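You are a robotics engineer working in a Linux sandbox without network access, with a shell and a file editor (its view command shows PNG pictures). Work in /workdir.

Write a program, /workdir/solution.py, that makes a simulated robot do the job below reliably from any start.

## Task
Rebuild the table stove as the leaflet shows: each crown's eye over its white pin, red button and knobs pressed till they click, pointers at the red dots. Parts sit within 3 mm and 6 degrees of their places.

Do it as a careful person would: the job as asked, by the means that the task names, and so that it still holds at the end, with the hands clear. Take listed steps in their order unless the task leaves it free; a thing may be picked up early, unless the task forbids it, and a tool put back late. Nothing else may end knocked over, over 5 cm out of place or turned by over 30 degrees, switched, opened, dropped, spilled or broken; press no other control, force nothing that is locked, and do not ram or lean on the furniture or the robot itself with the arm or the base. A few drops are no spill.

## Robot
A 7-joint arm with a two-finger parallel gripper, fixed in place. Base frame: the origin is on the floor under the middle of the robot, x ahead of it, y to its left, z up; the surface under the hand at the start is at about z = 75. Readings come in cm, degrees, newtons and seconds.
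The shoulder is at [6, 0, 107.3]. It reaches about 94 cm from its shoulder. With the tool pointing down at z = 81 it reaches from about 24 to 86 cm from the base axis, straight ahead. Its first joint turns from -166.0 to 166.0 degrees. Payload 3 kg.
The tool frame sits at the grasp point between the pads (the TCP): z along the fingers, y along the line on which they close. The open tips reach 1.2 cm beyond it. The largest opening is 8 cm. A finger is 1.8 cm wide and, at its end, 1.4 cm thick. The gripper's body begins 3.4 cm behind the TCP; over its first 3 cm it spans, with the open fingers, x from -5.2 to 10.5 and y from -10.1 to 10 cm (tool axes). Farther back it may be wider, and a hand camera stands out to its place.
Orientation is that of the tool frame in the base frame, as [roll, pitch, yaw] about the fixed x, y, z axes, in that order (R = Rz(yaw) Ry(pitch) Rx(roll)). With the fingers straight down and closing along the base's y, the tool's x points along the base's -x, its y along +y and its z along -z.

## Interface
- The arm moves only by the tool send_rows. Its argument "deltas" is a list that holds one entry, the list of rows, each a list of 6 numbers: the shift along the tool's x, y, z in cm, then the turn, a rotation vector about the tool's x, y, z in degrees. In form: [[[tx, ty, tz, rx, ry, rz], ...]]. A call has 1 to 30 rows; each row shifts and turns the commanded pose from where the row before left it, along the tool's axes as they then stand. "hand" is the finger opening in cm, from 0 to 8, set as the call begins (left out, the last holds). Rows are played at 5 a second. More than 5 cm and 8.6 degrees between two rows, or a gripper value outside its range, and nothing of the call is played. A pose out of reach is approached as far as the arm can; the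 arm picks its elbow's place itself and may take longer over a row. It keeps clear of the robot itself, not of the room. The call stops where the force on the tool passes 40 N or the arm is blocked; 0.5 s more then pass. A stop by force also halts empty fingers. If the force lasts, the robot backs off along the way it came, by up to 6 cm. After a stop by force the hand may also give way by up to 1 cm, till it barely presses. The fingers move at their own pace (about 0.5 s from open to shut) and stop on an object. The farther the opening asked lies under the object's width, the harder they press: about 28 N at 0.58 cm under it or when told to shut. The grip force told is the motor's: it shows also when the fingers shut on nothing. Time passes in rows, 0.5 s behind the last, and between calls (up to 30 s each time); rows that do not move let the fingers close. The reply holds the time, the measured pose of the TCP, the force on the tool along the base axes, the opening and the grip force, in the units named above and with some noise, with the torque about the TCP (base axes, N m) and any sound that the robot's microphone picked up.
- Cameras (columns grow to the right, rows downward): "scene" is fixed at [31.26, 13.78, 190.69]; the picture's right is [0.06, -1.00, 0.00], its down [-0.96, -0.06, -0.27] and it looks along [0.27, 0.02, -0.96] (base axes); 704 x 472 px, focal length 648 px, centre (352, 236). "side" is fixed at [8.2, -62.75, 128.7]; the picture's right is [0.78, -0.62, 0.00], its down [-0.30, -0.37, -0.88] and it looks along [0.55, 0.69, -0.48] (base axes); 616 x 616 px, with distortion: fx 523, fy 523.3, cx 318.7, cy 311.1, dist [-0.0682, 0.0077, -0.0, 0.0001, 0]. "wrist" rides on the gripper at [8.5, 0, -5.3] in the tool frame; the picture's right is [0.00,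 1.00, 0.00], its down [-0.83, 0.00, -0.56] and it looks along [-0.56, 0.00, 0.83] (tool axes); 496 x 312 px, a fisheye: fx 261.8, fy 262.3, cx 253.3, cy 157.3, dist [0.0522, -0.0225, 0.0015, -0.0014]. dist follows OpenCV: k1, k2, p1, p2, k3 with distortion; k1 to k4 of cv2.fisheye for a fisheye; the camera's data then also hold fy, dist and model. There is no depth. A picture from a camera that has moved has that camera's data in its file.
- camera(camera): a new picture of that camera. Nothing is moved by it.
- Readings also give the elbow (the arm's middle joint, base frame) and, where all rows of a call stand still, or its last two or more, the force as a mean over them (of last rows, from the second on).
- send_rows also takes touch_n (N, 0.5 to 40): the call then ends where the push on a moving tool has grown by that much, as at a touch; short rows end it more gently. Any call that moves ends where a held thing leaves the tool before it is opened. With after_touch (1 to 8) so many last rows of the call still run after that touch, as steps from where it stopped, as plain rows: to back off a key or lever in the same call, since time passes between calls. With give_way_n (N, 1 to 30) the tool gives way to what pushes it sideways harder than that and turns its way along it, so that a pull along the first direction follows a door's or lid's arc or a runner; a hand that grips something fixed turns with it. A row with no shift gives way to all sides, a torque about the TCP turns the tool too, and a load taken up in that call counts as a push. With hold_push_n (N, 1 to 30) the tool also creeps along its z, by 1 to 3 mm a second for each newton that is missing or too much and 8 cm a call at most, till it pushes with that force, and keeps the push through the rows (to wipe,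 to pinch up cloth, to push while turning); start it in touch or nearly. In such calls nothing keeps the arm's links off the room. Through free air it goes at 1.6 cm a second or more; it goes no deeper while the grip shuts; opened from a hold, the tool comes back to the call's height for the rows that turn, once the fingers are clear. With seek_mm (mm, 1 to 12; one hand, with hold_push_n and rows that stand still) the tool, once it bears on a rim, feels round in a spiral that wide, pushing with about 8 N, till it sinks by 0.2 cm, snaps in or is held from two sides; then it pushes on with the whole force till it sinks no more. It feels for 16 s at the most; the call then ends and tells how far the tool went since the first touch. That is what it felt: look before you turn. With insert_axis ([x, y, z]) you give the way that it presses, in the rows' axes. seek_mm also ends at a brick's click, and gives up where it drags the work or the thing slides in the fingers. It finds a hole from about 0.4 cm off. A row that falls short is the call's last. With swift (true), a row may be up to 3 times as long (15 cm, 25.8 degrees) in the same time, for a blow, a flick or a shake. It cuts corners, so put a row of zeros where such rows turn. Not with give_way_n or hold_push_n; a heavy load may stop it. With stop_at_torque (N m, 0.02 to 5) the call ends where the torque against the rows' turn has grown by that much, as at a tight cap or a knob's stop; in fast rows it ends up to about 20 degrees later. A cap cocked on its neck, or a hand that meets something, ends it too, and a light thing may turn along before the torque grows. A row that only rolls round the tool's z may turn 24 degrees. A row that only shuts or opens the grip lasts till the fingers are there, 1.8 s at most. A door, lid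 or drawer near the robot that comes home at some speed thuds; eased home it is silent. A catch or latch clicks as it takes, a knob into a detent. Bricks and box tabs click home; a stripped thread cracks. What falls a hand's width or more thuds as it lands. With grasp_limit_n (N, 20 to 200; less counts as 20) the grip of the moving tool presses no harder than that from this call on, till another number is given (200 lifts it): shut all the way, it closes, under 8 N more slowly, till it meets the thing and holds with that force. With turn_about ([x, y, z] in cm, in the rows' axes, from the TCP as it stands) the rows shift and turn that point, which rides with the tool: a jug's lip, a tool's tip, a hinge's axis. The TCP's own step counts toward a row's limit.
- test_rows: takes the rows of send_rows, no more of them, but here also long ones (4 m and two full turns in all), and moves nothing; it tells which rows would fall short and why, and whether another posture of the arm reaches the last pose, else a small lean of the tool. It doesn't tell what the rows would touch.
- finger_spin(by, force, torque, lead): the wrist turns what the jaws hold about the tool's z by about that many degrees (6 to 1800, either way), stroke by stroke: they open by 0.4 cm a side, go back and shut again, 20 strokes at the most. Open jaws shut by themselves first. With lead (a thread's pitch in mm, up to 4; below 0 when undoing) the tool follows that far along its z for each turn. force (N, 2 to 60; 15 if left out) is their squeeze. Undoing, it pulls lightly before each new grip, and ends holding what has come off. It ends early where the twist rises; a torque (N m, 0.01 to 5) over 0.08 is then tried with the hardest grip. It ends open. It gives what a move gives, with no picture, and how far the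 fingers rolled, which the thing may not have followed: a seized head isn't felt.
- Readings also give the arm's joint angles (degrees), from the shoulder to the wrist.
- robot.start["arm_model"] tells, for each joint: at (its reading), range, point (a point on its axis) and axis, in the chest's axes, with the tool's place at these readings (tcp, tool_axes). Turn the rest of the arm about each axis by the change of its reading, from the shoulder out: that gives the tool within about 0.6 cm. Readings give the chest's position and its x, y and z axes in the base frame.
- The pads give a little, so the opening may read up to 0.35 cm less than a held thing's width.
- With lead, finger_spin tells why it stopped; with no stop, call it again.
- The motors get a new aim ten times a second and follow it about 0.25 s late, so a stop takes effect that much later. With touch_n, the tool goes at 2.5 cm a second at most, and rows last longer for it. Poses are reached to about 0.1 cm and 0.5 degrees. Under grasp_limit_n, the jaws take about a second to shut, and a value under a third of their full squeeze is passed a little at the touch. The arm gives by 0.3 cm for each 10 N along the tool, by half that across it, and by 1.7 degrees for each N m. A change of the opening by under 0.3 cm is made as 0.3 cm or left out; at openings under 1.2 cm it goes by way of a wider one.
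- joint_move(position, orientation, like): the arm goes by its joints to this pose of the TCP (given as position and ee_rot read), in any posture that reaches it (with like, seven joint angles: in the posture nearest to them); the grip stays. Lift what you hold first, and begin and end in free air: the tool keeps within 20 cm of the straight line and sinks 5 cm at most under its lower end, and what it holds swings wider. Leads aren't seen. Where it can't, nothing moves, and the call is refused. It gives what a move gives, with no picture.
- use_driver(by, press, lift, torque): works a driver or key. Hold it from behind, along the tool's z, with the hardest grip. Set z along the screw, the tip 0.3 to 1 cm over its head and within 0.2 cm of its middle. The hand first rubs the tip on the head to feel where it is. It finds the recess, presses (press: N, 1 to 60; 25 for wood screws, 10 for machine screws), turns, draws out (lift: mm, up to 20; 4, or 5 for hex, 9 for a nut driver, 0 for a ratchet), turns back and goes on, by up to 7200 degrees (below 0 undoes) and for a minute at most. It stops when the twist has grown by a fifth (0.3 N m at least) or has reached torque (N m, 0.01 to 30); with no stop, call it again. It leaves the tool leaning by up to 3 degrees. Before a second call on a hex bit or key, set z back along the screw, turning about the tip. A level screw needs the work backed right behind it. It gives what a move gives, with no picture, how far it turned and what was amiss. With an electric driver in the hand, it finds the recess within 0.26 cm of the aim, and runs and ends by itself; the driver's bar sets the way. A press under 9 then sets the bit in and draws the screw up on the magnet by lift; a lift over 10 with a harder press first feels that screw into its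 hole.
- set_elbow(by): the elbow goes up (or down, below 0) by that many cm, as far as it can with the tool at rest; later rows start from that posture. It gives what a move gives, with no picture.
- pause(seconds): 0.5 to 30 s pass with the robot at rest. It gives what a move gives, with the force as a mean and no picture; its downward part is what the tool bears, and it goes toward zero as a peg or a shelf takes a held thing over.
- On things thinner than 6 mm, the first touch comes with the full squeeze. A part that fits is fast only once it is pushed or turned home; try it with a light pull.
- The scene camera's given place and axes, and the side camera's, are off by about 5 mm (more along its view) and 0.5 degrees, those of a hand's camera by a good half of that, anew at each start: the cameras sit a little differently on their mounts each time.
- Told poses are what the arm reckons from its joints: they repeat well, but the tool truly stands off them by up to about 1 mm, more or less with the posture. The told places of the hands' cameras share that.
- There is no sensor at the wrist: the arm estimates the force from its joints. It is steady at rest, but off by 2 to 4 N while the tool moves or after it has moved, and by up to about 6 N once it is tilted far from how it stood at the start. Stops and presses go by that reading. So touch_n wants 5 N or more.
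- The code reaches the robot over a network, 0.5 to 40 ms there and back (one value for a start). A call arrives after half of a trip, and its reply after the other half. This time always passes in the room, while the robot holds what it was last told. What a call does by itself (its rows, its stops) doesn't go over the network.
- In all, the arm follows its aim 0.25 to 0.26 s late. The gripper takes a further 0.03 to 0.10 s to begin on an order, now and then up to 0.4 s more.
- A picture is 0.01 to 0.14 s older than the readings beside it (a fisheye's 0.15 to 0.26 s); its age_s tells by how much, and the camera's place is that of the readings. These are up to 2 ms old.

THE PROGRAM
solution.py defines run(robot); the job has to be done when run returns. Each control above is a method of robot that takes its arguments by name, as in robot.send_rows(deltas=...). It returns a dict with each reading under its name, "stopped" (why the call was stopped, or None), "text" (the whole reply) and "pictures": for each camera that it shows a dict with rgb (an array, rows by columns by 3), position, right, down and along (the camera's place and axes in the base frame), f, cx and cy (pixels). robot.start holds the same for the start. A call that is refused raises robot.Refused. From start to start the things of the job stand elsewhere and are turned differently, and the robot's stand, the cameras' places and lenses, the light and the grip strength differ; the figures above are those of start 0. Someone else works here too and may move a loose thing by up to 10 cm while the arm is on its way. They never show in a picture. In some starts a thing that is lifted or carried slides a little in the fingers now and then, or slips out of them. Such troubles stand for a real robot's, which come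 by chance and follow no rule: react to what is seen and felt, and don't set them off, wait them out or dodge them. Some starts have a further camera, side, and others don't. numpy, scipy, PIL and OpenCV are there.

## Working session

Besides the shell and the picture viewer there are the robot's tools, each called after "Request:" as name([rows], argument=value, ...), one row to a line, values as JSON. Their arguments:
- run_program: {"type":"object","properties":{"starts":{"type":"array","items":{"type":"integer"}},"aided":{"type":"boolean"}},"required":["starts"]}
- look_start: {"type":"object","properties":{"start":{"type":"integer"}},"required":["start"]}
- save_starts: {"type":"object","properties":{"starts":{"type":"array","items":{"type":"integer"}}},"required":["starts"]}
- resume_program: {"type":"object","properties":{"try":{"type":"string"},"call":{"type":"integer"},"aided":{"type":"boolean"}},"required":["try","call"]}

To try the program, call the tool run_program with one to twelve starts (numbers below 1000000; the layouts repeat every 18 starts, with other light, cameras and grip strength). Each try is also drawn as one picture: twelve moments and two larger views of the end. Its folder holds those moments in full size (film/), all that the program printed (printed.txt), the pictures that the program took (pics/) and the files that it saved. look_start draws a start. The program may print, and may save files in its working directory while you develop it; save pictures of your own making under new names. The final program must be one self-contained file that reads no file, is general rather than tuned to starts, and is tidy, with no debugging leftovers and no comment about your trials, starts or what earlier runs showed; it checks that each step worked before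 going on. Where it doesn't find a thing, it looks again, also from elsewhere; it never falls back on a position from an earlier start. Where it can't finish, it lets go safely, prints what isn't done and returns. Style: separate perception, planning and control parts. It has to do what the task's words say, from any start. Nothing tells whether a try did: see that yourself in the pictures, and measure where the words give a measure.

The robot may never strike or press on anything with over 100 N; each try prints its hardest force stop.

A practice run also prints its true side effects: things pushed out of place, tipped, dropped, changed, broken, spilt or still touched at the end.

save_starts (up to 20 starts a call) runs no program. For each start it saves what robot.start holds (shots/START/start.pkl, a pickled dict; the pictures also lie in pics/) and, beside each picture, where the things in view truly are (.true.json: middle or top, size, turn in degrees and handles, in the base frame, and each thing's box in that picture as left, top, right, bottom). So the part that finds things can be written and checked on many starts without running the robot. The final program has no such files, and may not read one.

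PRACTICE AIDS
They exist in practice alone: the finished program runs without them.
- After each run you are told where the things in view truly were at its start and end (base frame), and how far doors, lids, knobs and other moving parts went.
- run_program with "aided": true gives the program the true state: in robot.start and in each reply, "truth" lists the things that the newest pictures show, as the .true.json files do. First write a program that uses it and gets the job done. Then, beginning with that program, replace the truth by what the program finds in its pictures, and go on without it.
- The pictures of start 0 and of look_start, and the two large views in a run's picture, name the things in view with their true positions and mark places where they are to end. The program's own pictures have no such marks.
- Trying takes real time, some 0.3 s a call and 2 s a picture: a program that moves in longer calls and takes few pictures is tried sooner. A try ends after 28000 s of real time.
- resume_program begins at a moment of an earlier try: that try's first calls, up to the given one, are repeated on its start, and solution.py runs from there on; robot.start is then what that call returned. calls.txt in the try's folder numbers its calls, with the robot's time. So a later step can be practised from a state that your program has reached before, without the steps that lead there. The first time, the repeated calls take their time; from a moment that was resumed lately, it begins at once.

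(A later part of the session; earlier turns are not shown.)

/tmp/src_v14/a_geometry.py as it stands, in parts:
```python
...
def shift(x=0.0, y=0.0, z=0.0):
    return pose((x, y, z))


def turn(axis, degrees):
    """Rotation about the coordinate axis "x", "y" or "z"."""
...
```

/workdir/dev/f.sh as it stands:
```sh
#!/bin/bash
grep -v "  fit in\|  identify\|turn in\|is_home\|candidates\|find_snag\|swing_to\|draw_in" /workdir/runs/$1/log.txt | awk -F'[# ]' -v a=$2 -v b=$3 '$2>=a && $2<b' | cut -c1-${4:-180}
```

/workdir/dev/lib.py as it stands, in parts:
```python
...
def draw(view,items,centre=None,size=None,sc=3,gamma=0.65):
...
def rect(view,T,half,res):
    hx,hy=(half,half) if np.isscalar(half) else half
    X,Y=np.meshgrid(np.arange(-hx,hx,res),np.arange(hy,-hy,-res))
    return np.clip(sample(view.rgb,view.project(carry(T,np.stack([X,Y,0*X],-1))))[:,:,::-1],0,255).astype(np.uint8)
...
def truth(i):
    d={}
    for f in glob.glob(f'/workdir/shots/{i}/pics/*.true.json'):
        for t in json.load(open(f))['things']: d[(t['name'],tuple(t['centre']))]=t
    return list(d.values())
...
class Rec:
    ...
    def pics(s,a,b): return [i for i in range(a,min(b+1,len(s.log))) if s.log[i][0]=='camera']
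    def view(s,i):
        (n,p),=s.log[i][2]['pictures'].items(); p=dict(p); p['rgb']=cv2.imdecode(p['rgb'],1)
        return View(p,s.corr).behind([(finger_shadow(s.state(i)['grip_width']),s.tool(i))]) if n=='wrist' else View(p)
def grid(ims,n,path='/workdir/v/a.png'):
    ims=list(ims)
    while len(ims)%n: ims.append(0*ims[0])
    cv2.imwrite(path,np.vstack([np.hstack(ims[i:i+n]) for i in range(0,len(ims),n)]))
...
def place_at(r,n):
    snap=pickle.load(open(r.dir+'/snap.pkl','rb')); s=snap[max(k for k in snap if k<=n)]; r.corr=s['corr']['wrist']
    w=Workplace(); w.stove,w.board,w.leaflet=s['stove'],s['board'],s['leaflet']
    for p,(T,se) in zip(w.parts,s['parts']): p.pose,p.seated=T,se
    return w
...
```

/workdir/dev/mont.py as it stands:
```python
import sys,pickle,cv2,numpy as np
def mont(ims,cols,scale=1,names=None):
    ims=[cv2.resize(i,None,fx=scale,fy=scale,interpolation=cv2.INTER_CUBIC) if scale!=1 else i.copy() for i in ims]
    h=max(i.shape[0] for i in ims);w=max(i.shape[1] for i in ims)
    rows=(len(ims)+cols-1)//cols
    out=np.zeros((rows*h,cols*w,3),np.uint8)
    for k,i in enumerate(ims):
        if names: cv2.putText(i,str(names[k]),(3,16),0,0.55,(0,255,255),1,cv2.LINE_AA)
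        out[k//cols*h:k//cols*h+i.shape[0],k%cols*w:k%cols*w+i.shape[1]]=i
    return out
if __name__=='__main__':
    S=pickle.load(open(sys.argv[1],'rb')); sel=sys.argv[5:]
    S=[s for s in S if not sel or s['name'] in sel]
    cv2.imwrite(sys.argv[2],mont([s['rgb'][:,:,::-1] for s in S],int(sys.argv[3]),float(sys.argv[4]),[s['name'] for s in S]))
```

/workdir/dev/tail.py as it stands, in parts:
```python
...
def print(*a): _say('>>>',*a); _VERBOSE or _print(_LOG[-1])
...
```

```bash
cd /workdir && sed -n 330,497p src/d_perception.py; dev/f.sh 071_start216 274 300 200; dev/f.sh 071_start217 259 280 200
```

```text
    """Rotations that lean a thing by the given angle in `count` directions."""
    return [turn("z", a) @ turn("x", degrees) @ turn("z", -a) for a in np.arange(count) * 360 / count]


def levelled(T):
    """A round part's pose, turned about its own axis so that its y axis is level."""
    return T @ turn("z", math.degrees(math.atan2(T[2, 1], T[2, 0])))


def standing_guesses(kind, point, ground):
    """Upright poses at a point; wide parts may hang over an edge."""
    around = point + kind.radius * 0.8 * np.array([T[:3, 0] for T in QUARTERS])
    level = np.median(np.r_[ground(around), ground(point)])
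    leans = [np.eye(4), *leaned(6, 6), *leaned(12, 8)] if kind.wide else [np.eye(4)]
    return [shift(*point[:2], level + kind.middle[2]) @ lean @ pose(-kind.middle) for lean in leans]


def tumbled_guesses(kind, point, ground):
    """Poses at a point that lean, lie or stand on their head; wide parts only lean."""
    guesses = []
    for degrees in range(0, 41, 8) if kind.wide else range(0, 181, 18):
        for lean in leaned(degrees, max(1, round(kind.radius ** 0.5 * 15 * math.sin(math.radians(degrees))))):
            T = lean @ pose(-kind.middle)
            guesses.append(shift(*point[:2], ground(point) - carry(T, kind.cloud)[:, 2].min()) @ T)
    return guesses


def marks_seen(kind, T, views):
    """From 0 to 1: how surely the marks that show a part's turn are where T puts them."""
    return rate(kind.marks, T, [view.behind([(kind.core, T)]) for view in views], 0.5) if kind.marks else 1.0


def hole_seen(T, views):
    """How surely the button's dark hole shows at the foot of pose T, or not at its top; below 0 if the reverse."""
    circles = np.multiply.outer((0.1, 0.25, 0.55), [turn("z", angle)[:3, 0] for angle in range(0, 360, 20)])
    total = 0.0
    for view, (end, sign) in itertools.product(views, ((T @ turn("x", 180), 1), (T @ BUTTON_TOP, -1))):
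        facing = unit(view.eye - end[:3, 3]) @ end[:3, 2] - 0.25
        if facing > 0 and view.sees(carry(end, circles[2])).all():
            red = sample(view.rgb[:, :, 0], view.project(carry(end, circles)))
            darkness = 1 - np.percentile(red[:2], 15) / max(np.percentile(red[2], 25), 1.0)
            total += sign * facing * np.clip(darkness / 0.06 - 1, -1, 1)
    return total


def fit_turn(kind, T, views, slack, about, least=0.35):
    """Fit a part near T, trying every turn about its own axis; `about` stays where it is in space."""
    fits = [fit(kind.model, T, views, slack, about, least=least)]
    if not kind.marks:
        return fits[0]
    base, masked = fits[0].pose, [view.behind([(kind.core, fits[0].pose)]) for view in views]
    turns = [turn("z", yaw) for yaw in np.arange(0, kind.period, math.degrees(0.3 / kind.radius))]
    turns.sort(key=lambda R: -sum(match(kind.marks, base @ R, view, 0.25)[0].score for view in masked))
    fits += [fit(kind.model, base @ R, views, slack, inverse(R) @ about, least=least) for R in turns[:3]]
    return max(fits, key=lambda f: f.score + marks_seen(kind, f.pose, views) + 0.12 * (f is fits[0]))


def refit(kind, T, views, slack, about):
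    """Fit a known part again; its turn is only doubted where its marks should show and don't."""
    found = fit(kind.model, T, views, slack, about, least=0.2)
    masked = [view.behind([(kind.core, found.pose)]) for view in views]
    if marks_seen(kind, found.pose, views) < FAINT and share_in_sight(kind.marks, found.pose, masked) > 0.6:
        turned = fit_turn(kind, T, views, slack, about, 0.2)
        if marks_seen(kind, turned.pose, views) > CREDIBLE:
            return turned
    return found


def identify(kind, guesses, views, credit, span, slack, keep=3, stride=1):
    """Fit a part near the guesses: first its round core, then its turn; `credit` weighs each pose."""
    if kind is KNOB:
        guesses = [T @ turn("z", yaw) for T in guesses for yaw in range(0, 180, 15 if len(guesses) < 9 else 30)]
    about = pose(kind.middle)
    fits = best_fits(kind.model if kind is KNOB else kind.core, guesses, views, span, slack, stride, keep, about=about)
    if kind.marks:
        fits.sort(key=lambda f: -f.score * credit(f.pose))
        fits = [fit_turn(kind, f.pose, views, slack, about) for f in fits[:1 + keep // 4]]
    return by_score(f._replace(score=f.score * credit(f.pose)) for f in fits)[0]


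def likely_points(kind, view, workplace, count):
    """Where a picture is most like a kind of part, by its outline and its colour."""
    tile, peaks = 0.2 * view.focal[0], []
    for centre in itertools.product(*(size * spread(size, 0.9 * tile) for size in view.rgb.shape[1::-1])):
        spot = workplace.onto_ground(view, centre, 0.0)
        span = 0.55 * tile * view.pixel_size(spot)
        if workplace.on_table(spot, span):
            peaks += match(kind.core, pose(spot), view, span, peaks=8)
    rated = []
    for T, score in by_score(peaks):
        point = workplace.onto_ground(view, view.project(carry(T, kind.middle)), kind.middle[2])
        if len(rated) < 40 and in_the_open(point, view, workplace):
            rated.append((score * (0.1 + colouring(kind, T, [view])) * isolation(kind, T, view), point))
    rated += [(0.6, point) for point in patches(kind, view, workplace, [(FITTINGS, workplace.stove)])]
    return distinct([point for _, point in sorted(rated, key=lambda entry: -entry[0])], 1 + kind.radius / 2)[:count]


def sightings(kind, view, workplace, count=7):
    """Fits of a kind of part at its likeliest places in one picture, the best first."""
    slack = leeway(1, 1, 0.2, 3, 3, 8) if kind.wide else leeway(1, 1, 0.02, 0.5, 0.5, 8)
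    masked = [view.behind(workplace.fixed_bodies())]

    def credit(T):
        return colouring(kind, T, masked) * isolation(kind, T, view) * (0.7 if workplace.on_stove(T[:3, 3]) else 1)

    return by_score(identify(kind, standing_guesses(kind, point, workplace.ground), masked, credit, 0.8, slack)
                    for point in likely_points(kind, view, workplace, count))


def find_slipped_support(guesses, views, slack):
    """Fit a pan support that may have slid and sunk over the table's edge, where it glints against the floor."""
    about, starts = pose(SUPPORT.middle), best_matches(SUPPORT.core, guesses, views, 4.5, 2, 6)
    ring = best_fits(SUPPORT.core, starts, views, 1.5, slack, keep=3, about=about, reaches=SWEEPING)[0]
    return fit(GLINTING_SUPPORT, fit_turn(SUPPORT, ring.pose, views, slack, about).pose, views, slack, about, SWEEPING)


def find_near(part, point, views, workplace):
    """Fit a loose part to close views of a point: flat on the ground if they allow it, else as it lies."""
    kind, slack = part.kind, leeway(1, 1, 0.5, 4, 4, 8)
    seat, pile = workplace.stove @ part.seat, workplace.pile_height(point, kind.radius)

    def credit(T):
        return colouring(kind, T, views) * workplace.admits(kind, T)

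    def weighed(found):
        return found._replace(score=found.score * credit(found.pose))

    def also_on_top(guesses):
        return guesses + [shift(z=pile) @ T for T in guesses if pile > 0.5]

    guesses = also_on_top(standing_guesses(kind, point, workplace.ground))
    fits = [identify(kind, guesses + ([] if part.pose is None else [part.pose]), views, credit, 2.0, slack)]
    if np.linalg.norm((seat[:3, 3] - point)[:2]) < 5:
        fits.append(weighed(fit_turn(kind, seat, views, ON_SEAT, pose(kind.middle))))
    found = by_score(fits)[0]
    flat = fit(kind.model, workplace.flat_on_ground(found.pose), views, leeway(0.5, 0.5, 0.05, 0.2, 0.2, 4))
    lies_flat = weighed(flat).score > 0.92 * found.score
    if lies_flat:
        found = found._replace(pose=flat.pose)
    if kind is SUPPORT and found.score < CONVINCING:
        found = by_score([found, weighed(find_slipped_support(guesses, views, slack))])[0]
    if found.score < CONVINCING or kind is BUTTON or not (lies_flat or kind.wide):
        guesses = also_on_top(tumbled_guesses(kind, point, workplace.ground))
        tumbled = identify(kind, guesses, views, credit, 3.5, slack, 8, 2)
        if tumbled.score > max(found.score + 0.05, CREDIBLE):
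            found = tumbled
    if kind is BUTTON and hole_seen(found.pose, views) < 0:
        found = weighed(fit(kind.model, found.pose @ BUTTON_TOP @ turn("x", 180), views, slack, pose(kind.middle)))
    return found if kind.marks else found._replace(pose=levelled(found.pose))


def find_in_hand(kind, tool, hold, view):
    """Fit a held part; `hold` is the tool's expected pose in the part's frame."""
    spin = 0.5 if kind is KNOB else 1.5  # a knob's bar lies flat against the pads
    slack = leeway(0.4, 0.1, 0.3, 4, 7, 4) if kind.wide else leeway(0.2, 0.03, 0.12, 0.7, 4, spin)

    def slid(slides, reaches):
        return [fit(kind.model, tool @ slide @ inverse(hold), [view], slack, hold, reaches, 0.2) for slide in slides]

    slides = [np.eye(4), shift(z=0.4), shift(0.4), shift(-0.4), turn("y", 10), turn("y", -10)]
    fits = slid(slides, FINE) + slid(slides, SWEEPING)
    if kind.wide:
        fits += slid((turn(axis, angle) for axis in "xz" for angle in (-10, -5, 5, 10)), SWEEPING)
    if by_score(fits)[0].score < CONVINCING:
        fits += slid((shift(x, 0, z) @ turn("y", angle) for x in (-0.6, 0, 0.6) for z in (0, 0.6)
                      for angle in (-24, -12, 0, 12, 24)), SWEEPING if kind.wide else FINE)
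    best = max(fits, key=lambda f: f.score + 0.04 * (f is fits[0]))
    return best if kind.wide else refit(kind, best.pose, [view], slack, inverse(best.pose) @ tool)
#274 t434 sits_well small lid False 1v [-0.28 0.15 0.35 | -1.6 -1.5 0.0] sight 1.00
#283 t444 sits_well small lid True 3v [-0.19 0.08 0.25 | 0.1 -0.9 -0.0] sight 1.00
#283 t444 advance ==== small lid True
#289 t453 examine left pan support at [ 69.  -22.6  77.4] -> True (69.02 -22.07 75.69 yaw 56.9 lean 6.8)
#289 t453 plan_grasp left pan support cost 0.0 [4.63 4.63 3.95 | 0.0 0.0 45.0] head 102 lean 7 reach 54.5 bend 33 roll -127
#294 t460   refit score 0.79 marks 0.62 change [-0.05 0.01 -0.00 | -0.1 -0.1 0.0]
#259 t419    ! stopped in row 5: the force on the tool changed by as much a None [65.14, 29.9, 85.68] [-1.0, 0.3, 0.3] 5.51 
#259 t419 insert large lid True left [-0.03 0.08 -0.24 | 0.2 0.1 0.0] head -30 lean 4 reach 58.4 bend 48 roll 53 j7 65.7
#264 t425 sits_well large lid False 1v [-0.10 -0.01 0.31 | -1.1 0.3 0.0] sight 1.00
#273 t436 sits_well large lid True 3v [-0.07 0.04 0.23 | 1.5 2.7 0.0] sight 1.00
#273 t436 advance ==== large lid True
```

```bash
cd /workdir && export OMP_NUM_THREADS=1 OPENBLAS_NUM_THREADS=1 && cat > dev/t120.py <<'EOF'
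exec(open('dev/lib.py').read())
ims=[]
for run,a,b,c in [('071_start216',229,236,(65.9,6.4,77)),('071_start216',196,207,(64.7,1,77)),('071_start217',219,226,(66.9,47.2,77)),('071_start217',185,195,(68.2,44.6,77)),('071_start216',270,275,(49.4,18.7,84)),('071_start217',260,266,(65.1,29.9,85))]:
    r=Rec(run); place_at(r,b)
    for i in [i for i in r.pics(a,b) if 'wrist' in r.log[i][2]['pictures']][-2:]:
        ims.append(draw(r.view(i),[],c,110,3,0.55))
grid(ims,4)
EOF
python dev/t120.py;  dev/f.sh 071_start218 735 812 200
```

```text
#738 t1135   refit score 0.85 marks 1.00 change [-0.04 -0.02 0.05 | -0.0 0.1 -0.0]
#745 t1144 find_in_hand score 0.95 change [0.01 0.01 0.01 | -0.1 0.2 0.0] width 1.7
#747 t1147    ! stopped in row 8: the held thing left the tool; the commande thud [52.35, 22.64, 87.53] [0.4, 1.0, 0.6] 0.0 
#747 t1147 >>> The red button: it slipped out of the fingers.
#759 t1160 hole_seen 0.40 (51.34 25.06 75.85 yaw 1.6 lean 90.7) 2v
#759 t1160 hole_seen 0.40 (51.34 25.06 75.85 yaw -139.9 lean 90.7) 2v
#774 t1177 hole_seen 0.36 (51.35 25.03 75.84 yaw -138.9 lean 89.2) 5v
#774 t1177 hole_seen 0.36 (51.35 25.03 75.84 yaw -138.9 lean 89.2) 5v
#774 t1177 examine red button at [52.2 22.6 75.9] -> True (51.35 25.03 75.84 yaw -138.9 lean 89.2)
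#784 t1190 sits_well right knob True 3v [-0.01 0.00 -0.00 | 0.4 0.4 0.7] sight 0.98
#784 t1190 sits_well left knob True 3v [0.01 -0.01 0.01 | 0.4 -0.1 -0.7] sight 1.00
#784 t1190 sits_well right pan support True 3v [-0.02 -0.01 0.05 | -0.0 0.1 0.0] sight 0.96
#784 t1190 sits_well left pan support True 3v [0.02 -0.02 0.08 | -0.2 -0.0 0.2] sight 0.96
#784 t1190 sits_well small lid True 3v [-0.00 -0.05 0.04 | 0.4 0.3 0.0] sight 1.00
#784 t1190 sits_well large lid True 3v [-0.04 0.01 0.02 | 1.8 -1.1 0.0] sight 0.74
#784 t1190 sits_well small crown True 3v [-0.08 -0.08 0.29 | -5.4 1.8 -0.8] sight 0.65
#784 t1190 sits_well large crown True 3v [0.12 -0.14 0.33 | -1.9 -2.3 4.2] sight 0.53
#784 t1190 sits_well right drip ring True 3v [0.07 -0.00 -0.08 | -0.1 -0.1 -0.1] sight 0.77
#784 t1190 sits_well left drip ring True 3v [-0.06 -0.12 -0.05 | -0.1 -0.0 0.0] sight 0.72
#784 t1190 inspect ==== ['red button']
#784 t1190 plan_grasp red button NONE
#784 t1190 plan_grasp red button NONE
#784 t1190 plan_grasp red button NONE
#784 t1190 >>> The red button: no grasp is in reach.
#793 t1212 hole_seen 0.20 (51.33 25.03 75.88 yaw -138.6 lean 87.9) 2v
#793 t1212 hole_seen 0.20 (51.33 25.03 75.88 yaw -138.6 lean 87.9) 2v
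#808 t1228 hole_seen 0.22 (51.33 25.01 75.89 yaw -138.3 lean 88.6) 5v
#808 t1228 hole_seen 0.22 (51.33 25.01 75.89 yaw -138.3 lean 88.6) 5v
#808 t1228 examine red button at [52.  25.6 75.9] -> True (51.33 25.01 75.89 yaw -138.3 lean 88.6)
#808 t1228 plan_grasp red button NONE
#808 t1228 plan_grasp red button NONE
#808 t1228 plan_grasp red button NONE
#808 t1228 >>> The red button: no grasp is in reach.
```

View /workdir/v/a.png

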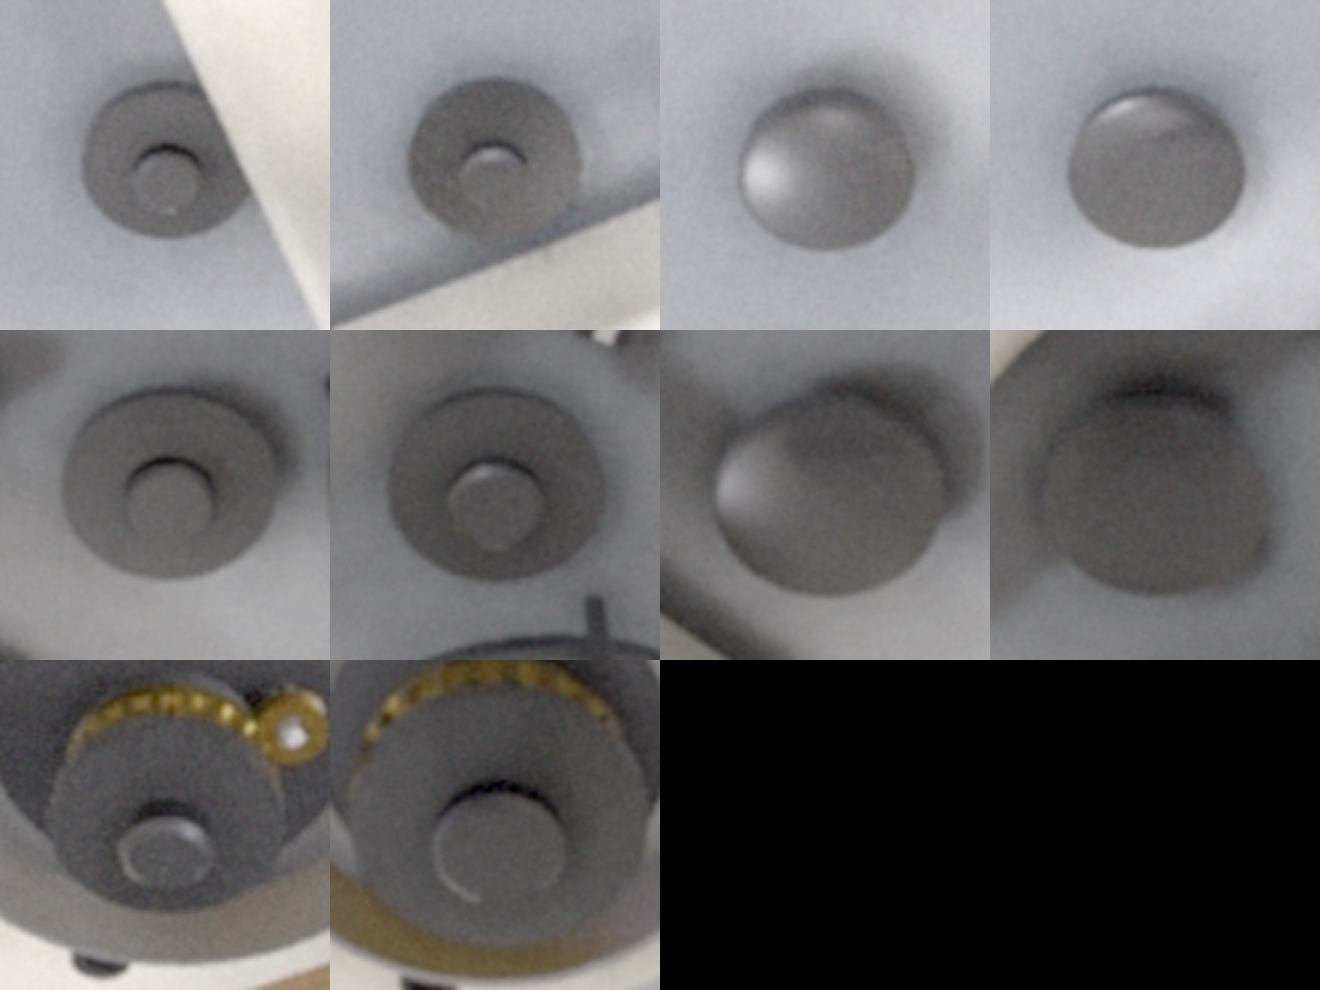

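```bash
cd /workdir && dev/f.sh 071_start218 330 640 210 | grep -v "sits_well\|find_in_hand\|refit" | head -90; cat dev/q2.py dev/q3.py; ls runs/071_start218
```

```text
#333 t514 examine right pan support at [ 84.  -24.6  77.3] -> True (83.78 -24.31 75.71 yaw 14.3 lean 6.8)
#339 t522 look_at_cloth [ 97.1 -25.2  76.7] area 240 home None
#344 t526 gauge_heap [ 94.5 -25.2  78.9] outline [ 97.1 -25.2  76.7] volume 911
#350 t533 find_table_edge 0.83 (28.59 -30.96 74.90 yaw -89.9 lean 0.0) [-0.00 0.99 -0.07 | -0.0 0.0 0.1]
#359 t545 examine right knob at [65.6 -7.6 76.6] -> True (65.54 -7.63 76.18 yaw -120.1 lean 0.1)
#359 t545 plan_grasp right knob cost 2.2 [0.25 -0.00 2.72 | 18.8 -0.0 179.0] head 60 lean 12 reach 50.9 bend 27 roll -91
#370 t561 plan_set_down (44.27 13.06 75.00 yaw -45.0 lean 0.0) head 135 lean 12 reach 35.7 bend 22 roll -145
#375 t571    ! stopped in row 16: the force on the tool changed by as much  None [44.43, 12.93, 77.73] [-0.8, 0.6, 2.2] 3.33 
#388 t587 hole_seen 1.17 (63.95 -12.53 76.20 yaw -0.0 lean 0.0) 2v
#388 t587 hole_seen 1.17 (63.95 -12.53 76.20 yaw -104.0 lean 0.0) 2v
#388 t587 examine red button at [ 64.  -12.5  77.1] -> True (63.95 -12.53 76.20 yaw -104.0 lean 0.0)
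#388 t587 plan_grasp red button cost 0.0 [0.00 0.00 1.70 | 0.0 0.0 0.0] head 76 lean 0 reach 51.2 bend 29 roll -88
#399 t602 plan_set_down (44.20 30.88 75.00 yaw 0.0 lean 0.0) head 0 lean 0 reach 41.5 bend 17 roll 39
#403 t613    ! stopped in row 16: the force on the tool changed by as much  None [44.23, 30.89, 76.69] [0.1, 0.8, 0.2] 1.68 
#405 t616 plan_grasp right pan support NONE
#405 t616 plan_grasp right pan support cost 0.0 [4.61 4.61 4.02 | 2.4 -5.7 45.0] head 150 lean 12 reach 70.4 bend 73 roll -170
#423 t649    ! stopped in row 16: the force on the tool changed by as much  None [40.73, -24.66, 79.22] [0.8, 0.8, -0.7] 0.65 
#425 t652 advance ==== right pan support False
#433 t661 examine right pan support at [ 45.3 -29.3  77.2] -> True (45.33 -29.25 75.11 yaw 0.3 lean 0.4)
#439 t669 look_at_cloth [ 55.2 -31.2  76.7] area 214 home [ 94.5 -25.2  78.9]
#439 t669 plan_grasp right pan support cost 0.4 [4.70 4.70 4.12 | -7.1 17.1 44.6] head -135 lean 18 reach 42.2 bend 28 roll 51
#455 t698    ! stopped in row 16: the force on the tool changed by as much  None [26.9, -35.63, 77.26] [-1.0, -0.8, 0.5] 0.65 
#457 t701 advance ==== right pan support False
#466 t716 find_slipped_support 0.71 (32.46 -31.01 74.16 yaw -0.6 lean 13.4)
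#466 t716 examine right pan support at [ 32. -31.  76.] -> True (32.46 -31.01 74.16 yaw -0.6 lean 13.4)
#472 t725 look_at_cloth [ 40.5 -33.4  76.7] area 190 home [ 94.5 -25.2  78.9]
#472 t725 plan_pinch (44.63 -29.73 77.00 yaw -75.2 lean 174.0) head 0 lean 6 reach 43.1 bend 26 roll -38
#476 t735    ! stopped in row 20: the force on the tool changed by as much  None [44.6, -29.84, 76.88] [0.3, -0.7, 2.4] 7.0 
#478 t744 pinch_up [44.58, -29.76, 76.73] [0.7, 1.6, 8.0] width 0.3
#478 t744 plan_pull 10 (44.10 -29.40 77.90 yaw 142.3 lean 174.0) head 142 lean 6 reach 42.3 bend 26 roll -180 -> (67.48 -28.51 80.94 yaw 0.0 lean 180.0) head 155 lean 0 reach 59.2 bend 41 roll -180
#500 t775    tug 0.2 44.1:0 44.8:-0 45.6:2 46.3:1 47.0:2 47.8:5 48.4:8 49.3:4 49.9:12 50.5:19 51.6:14 52.1:20 53.7:4 53.7:5 54.4:8 54.9:13 55.8:20 57.1:11 57.5:9 58.0:16 59.5:1
#503 t785 advance ==== right pan support False
#510 t793 examine right pan support at [ 32.  -31.   76.1] -> True (32.67 -30.60 74.08 yaw -0.1 lean 12.0)
#516 t802 look_at_cloth [ 52.6 -30.9  76.7] area 268 home [ 94.5 -25.2  78.9]
#516 t802 plan_pinch (48.63 -30.05 77.00 yaw -70.5 lean 177.0) head 0 lean 3 reach 45.4 bend 25 roll -35
#520 t812    ! stopped in row 19: the force on the tool changed by as much  None [48.66, -30.11, 77.3] [0.6, 1.3, 5.2] 6.97 
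#522 t820 pinch_up [48.61, -30.09, 76.59] [0.0, 0.4, 7.5] width 0.4
#522 t820 plan_pull 10 (44.61 -30.21 77.90 yaw 141.9 lean 177.0) head 142 lean 3 reach 42.1 bend 22 roll -180 -> (68.01 -29.98 80.94 yaw 0.0 lean 180.0) head 154 lean 0 reach 60.3 bend 43 roll -180
#542 t849    tug 0.4 44.6:-0 45.3:1 46.1:1 46.8:0 47.6:-0 48.3:1 49.0:0 49.9:2 50.6:-0 51.3:0 52.0:0 52.8:0 53.5:-1 54.4:0 55.0:2 55.8:1 56.5:-1 57.3:-0 57.9:-0
#545 t859 advance ==== right pan support False
#552 t867 examine right pan support at [ 32.2 -30.6  76.1] -> True (32.66 -30.61 74.10 yaw -0.0 lean 12.0)
#555 t873 look_at_cloth [ 59.3 -27.4  76.7] area 190 home [ 94.5 -25.2  78.9]
#560 t877 gauge_heap [ 58.2 -28.8  79.6] outline [ 59.3 -27.4  76.7] volume 807
#560 t877 plan_cloth_pickup (58.17 -28.79 78.20 yaw 0.0 lean 180.0) head 151 lean 0 reach 51.5 bend 29 roll -180
#560 t877 plan_cloth_release (90.27 -24.34 79.50 yaw 163.9 lean 144.0) head 164 lean 36 reach 70.3 bend 17 roll -180
#564 t888    ! stopped in row 21: the force on the tool changed by as much  None [58.26, -28.78, 77.8] [-1.4, -0.2, 3.4] 7.0 
#566 t894 pinch_up [58.33, -28.91, 77.69] [-0.3, -0.9, 8.2] width 0.4
#571 t906 advance ==== right pan support False
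#579 t918 examine right pan support at [ 32.2 -30.6  76.1] -> True (32.67 -30.59 74.09 yaw -0.1 lean 11.9)
#582 t923 look_at_cloth [ 94.5 -23.2  76.7] area 171 home [ 94.5 -25.2  78.9]
#587 t926 gauge_heap [ 92.2 -24.   80. ] outline [ 94.5 -23.2  76.7] volume 870
#587 t926 advance ==== right pan support False
#594 t936 examine right pan support at [ 32.3 -30.6  76.1] -> True (32.69 -30.60 74.08 yaw -0.0 lean 12.0)
#603 t952 inspect ==== ['right pan support', 'left knob', 'right knob', 'red button']
#603 t952 plan_grasp right pan support cost 0.2 [4.68 4.68 4.07 | -4.7 11.4 44.8] head -44 lean 9 reach 40.3 bend 25 roll -23
#628 t996 insert right pan support True left [-0.00 0.01 -0.00 | -0.1 -0.0 -0.1] head -45 lean 12 reach 63.3 bend 61 roll 40 j7 28.4
#633 t1001 advance ==== right pan support True
exec(open('/workdir/dev/lib.py').read())
r=Rec(sys.argv[1]); ids=r.pics(int(sys.argv[2]),int(sys.argv[3])); print(ids)
ims=[]
for i in ids:
    v=r.view(i); im=(255*(v.rgb[:,:,::-1]/255.)**0.75).astype(np.uint8); im=cv2.resize(im,(744,468),interpolation=cv2.INTER_CUBIC); cv2.putText(im,str(i),(10,30),0,1,(0,255,0),2); ims.append(im)
grid(ims,2)
exec(open('/workdir/dev/lib.py').read())
r=Rec(sys.argv[1]); ims=[]
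for i in map(int,sys.argv[2:]):
    i=r.pics(i-12,i)[-1]
    v=r.view(i); im=(255*(v.rgb[:,:,::-1]/255.)**0.75).astype(np.uint8); im=cv2.resize(im,(620,390),interpolation=cv2.INTER_CUBIC); cv2.putText(im,str(i),(10,30),0,1,(0,255,0),2); ims.append(im)
grid(ims,3)
calls.txt
film
film.png
log.txt
pics
printed.txt
rec.pkl
snap.pkl
solution.py
```

View /workdir/runs/071_start218/film.png

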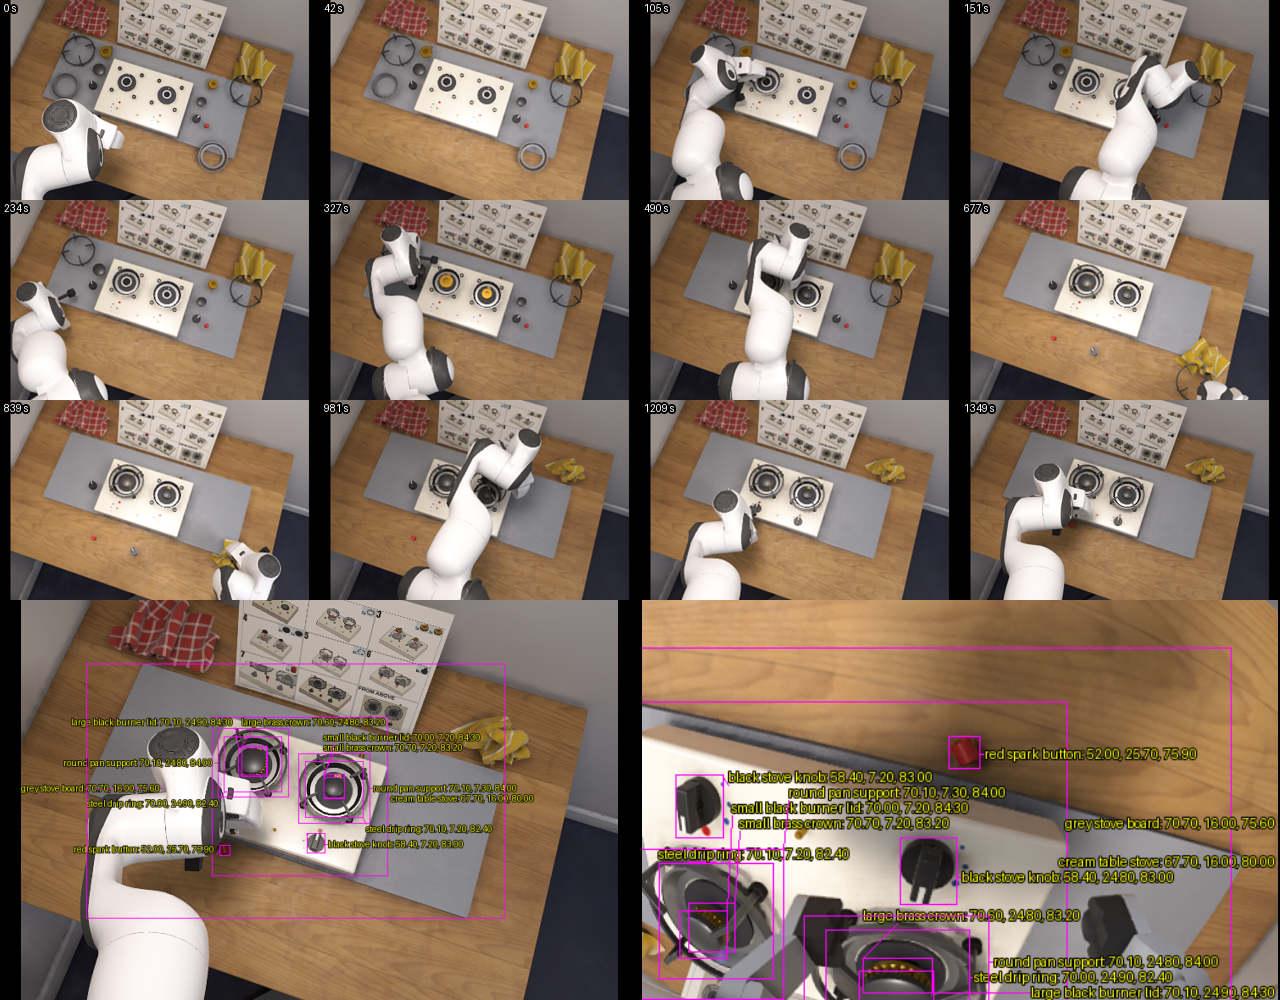

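```bash
cd /workdir && export OMP_NUM_THREADS=1 OPENBLAS_NUM_THREADS=1 && cat > dev/t121.py <<'EOF'
exec(open('dev/lib.py').read())
r=Rec('071_start218'); w=place_at(r,344)
ims=[]
for i in [r.pics(335,339)[-1],r.pics(340,344)[-1],r.pics(580,582)[-1],r.pics(583,587)[-1]]:
    v=r.view(i)
    for z in (78.5,):
        im=rect(v,shift(92,-25,z)@turn('z',-90),18,0.1); im=(255*(im/255.)**0.7).astype(np.uint8)
        for k in range(0,360,50): cv2.line(im,(k+30,0),(k+30,8),(0,255,0)); cv2.line(im,(0,k+30),(8,k+30),(0,255,0))
        cv2.drawMarker(im,(180,180),(0,0,255)); cv2.putText(im,str(i),(10,30),0,0.8,(0,255,0),2); ims.append(im)
sc=[i for i in r.pics(1,885) if 'scene' in r.log[i][2]['pictures']]; print(sc)
fs=sorted(glob.glob(r.dir+'/film/*')); print(fs)
v=r.view(sc[0])
for f in (fs[1],fs[-3],fs[-1]):
    im=cv2.imread(f)
    if im.shape[:2]!=v.rgb.shape[:2]: print(f,im.shape); continue
    v2=r.view(sc[0]); v2.rgb=im[:,:,::-1].astype(np.float32)
    im=rect(v2,shift(92,-25,78)@turn('z',-90),18,0.1); cv2.drawMarker(im,(180,180),(0,0,255)); ims.append(im)
grid(ims,4)
print([ (t['name'],t['centre'],t.get('size')) for t in truth(2) if 'napkin' in t['name'] or 'towel' in t['name']])
EOF
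python dev/t121.py; grep -h "gauge_heap" runs/0[5-7]*/log.txt | tail -50 | cut -c1-100; grep -l "side effects" -r runs/071_start218/*.txt
```

```text
[22, 255]
['/workdir/runs/071_start218/film/00_0s.png', '/workdir/runs/071_start218/film/01_42s.png', '/workdir/runs/071_start218/film/02_105s.png', '/workdir/runs/071_start218/film/03_151s.png', '/workdir/runs/071_start218/film/04_234s.png', '/workdir/runs/071_start218/film/05_327s.png', '/workdir/runs/071_start218/film/06_490s.png', '/workdir/runs/071_start218/film/07_677s.png', '/workdir/runs/071_start218/film/08_839s.png', '/workdir/runs/071_start218/film/09_981s.png', '/workdir/runs/071_start218/film/10_1209s.png', '/workdir/runs/071_start218/film/11_1349s.png']
/workdir/runs/071_start218/film/01_42s.png (400, 640, 3)
/workdir/runs/071_start218/film/09_981s.png (400, 640, 3)
/workdir/runs/071_start218/film/11_1349s.png (400, 640, 3)
[]
#288 t414 gauge_heap [ 90.7 -19.6  77.9] outline [ 92.  -19.9  76.7] volume 738
#521 t835 gauge_heap [ 51.2 -26.3  79.2] outline [ 53.1 -24.8  76.7] volume 924
#551 t890 gauge_heap [ 70.5 -10.2  79. ] outline [ 71.8 -12.1  76.7] volume 1300
#578 t942 gauge_heap [ 87.3 -21.2  79.4] outline [ 89.  -21.   76.7] volume 786
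#619 t1013 gauge_heap [ 90.6 -19.3  79.5] outline [ 92.5 -19.2  76.7] volume 906
#350 t519 gauge_heap [ 94.2 -25.2  79.2] outline [ 96.9 -25.3  76.7] volume 942
#524 t797 gauge_heap [ 52.  -31.5  78.3] outline [ 51.6 -31.   76.7] volume 1010
#551 t850 gauge_heap [ 93.1 -25.3  79.2] outline [ 95.3 -25.   76.7] volume 773
#277 t406 gauge_heap [89.7 53.  78.3] outline [91.1 53.1 76.7] volume 1268
#444 t688 gauge_heap [44.7 56.3 78.1] outline [45.6 57.  76.7] volume 1233
#475 t756 gauge_heap [80.2 52.4 80.4] outline [83.3 51.6 76.7] volume 1232
#520 t838 gauge_heap [88.2 53.9 79.6] outline [89.9 55.2 76.7] volume 1048
#317 t459 gauge_heap [ 91.  -20.   77.9] outline [ 92.2 -19.8  76.7] volume 780
#515 t810 gauge_heap [ 48.  -29.7  77.9] outline [ 48.3 -28.7  76.7] volume 786
#543 t870 gauge_heap [ 88.  -20.4  79.2] outline [ 89.8 -20.2  76.7] volume 810
#289 t419 gauge_heap [ 90.7 -19.6  77.9] outline [ 92.  -20.   76.7] volume 751
#483 t774 gauge_heap [ 53.2 -24.4  78.8] outline [ 54.4 -23.6  76.7] volume 819
#511 t829 gauge_heap [ 88.3 -18.9  78.8] outline [ 89.5 -18.2  76.7] volume 862
#319 t486 gauge_heap [ 94.5 -25.2  78.9] outline [ 96.8 -25.3  76.7] volume 929
#505 t799 gauge_heap [ 53.4 -33.3  78.2] outline [ 52.7 -33.3  76.7] volume 828
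#532 t853 gauge_heap [ 91.5 -25.7  79. ] outline [ 92.8 -25.5  76.7] volume 833
#250 t366 gauge_heap [89.7 52.7 78.3] outline [91.1 52.8 76.7] volume 1262
#536 t837 gauge_heap [49.2 52.2 79. ] outline [48.7 52.7 76.7] volume 973
#563 t886 gauge_heap [79.8 52.8 80.1] outline [80.  54.1 76.7] volume 1032
#606 t962 gauge_heap [88.2 54.8 78.5] outline [88.9 56.1 76.7] volume 1216
#287 t426 gauge_heap [ 90.7 -20.   77.8] outline [ 92.  -19.8  76.7] volume 735
#569 t908 gauge_heap [ 51.8 -29.9  78. ] outline [ 51.7 -28.3  76.7] volume 735
#596 t965 gauge_heap [ 88.1 -19.6  79.2] outline [ 89.7 -19.4  76.7] volume 833
#249 t366 gauge_heap [90.3 53.  78.3] outline [91.6 53.1 76.7] volume 1324
#566 t903 gauge_heap [47.7 46.7 79.2] outline [46.4 48.9 76.7] volume 1208
#593 t960 gauge_heap [79.8 48.5 80.4] outline [80.  52.  76.7] volume 1358
#632 t1025 gauge_heap [79.1 49.  79.9] outline [80.2 51.5 76.7] volume 1249
#672 t1085 gauge_heap [79.3 49.1 79.8] outline [80.2 51.5 76.7] volume 1212
#714 t1158 gauge_heap [89.5 54.  78.2] outline [90.  54.6 76.7] volume 990
#366 t576 gauge_heap [ 90.6 -19.9  78.1] outline [ 92.  -20.2  76.7] volume 802
#562 t941 gauge_heap [ 52.8 -23.   78.8] outline [ 52.3 -23.6  76.7] volume 864
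#592 t1002 gauge_heap [ 88.4 -19.5  79. ] outline [ 90.  -18.8  76.7] volume 784
#344 t526 gauge_heap [ 94.5 -25.2  78.9] outline [ 97.1 -25.2  76.7] volume 911
#560 t877 gauge_heap [ 58.2 -28.8  79.6] outline [ 59.3 -27.4  76.7] volume 807
#587 t926 gauge_heap [ 92.2 -24.   80. ] outline [ 94.5 -23.2  76.7] volume 870
#271 t425 gauge_heap [89.8 52.8 78.1] outline [91.1 52.7 76.7] volume 1216
#461 t739 gauge_heap [50.4 53.5 79.6] outline [48.2 54.7 76.7] volume 1142
#725 t1418 gauge_heap [31.7 48.9 79.4] outline [33.4 50.6 76.7] volume 1558
#756 t1483 gauge_heap [70.7 53.1 78.6] outline [69.5 52.5 76.7] volume 1298
#801 t1573 gauge_heap [83.8 53.6 78.4] outline [81.7 53.7 76.7] volume 1148
#844 t1656 gauge_heap [85.4 52.9 78.1] outline [83.7 51.9 76.7] volume 1126
#884 t1731 gauge_heap [88.8 53.2 78.4] outline [89.1 53.4 76.7] volume 1002
#311 t496 gauge_heap [92.  42.7 78.3] outline [93.3 44.1 76.7] volume 810
#380 t595 gauge_heap [92.1 43.1 77.9] outline [93.1 44.  76.7] volume 801
```

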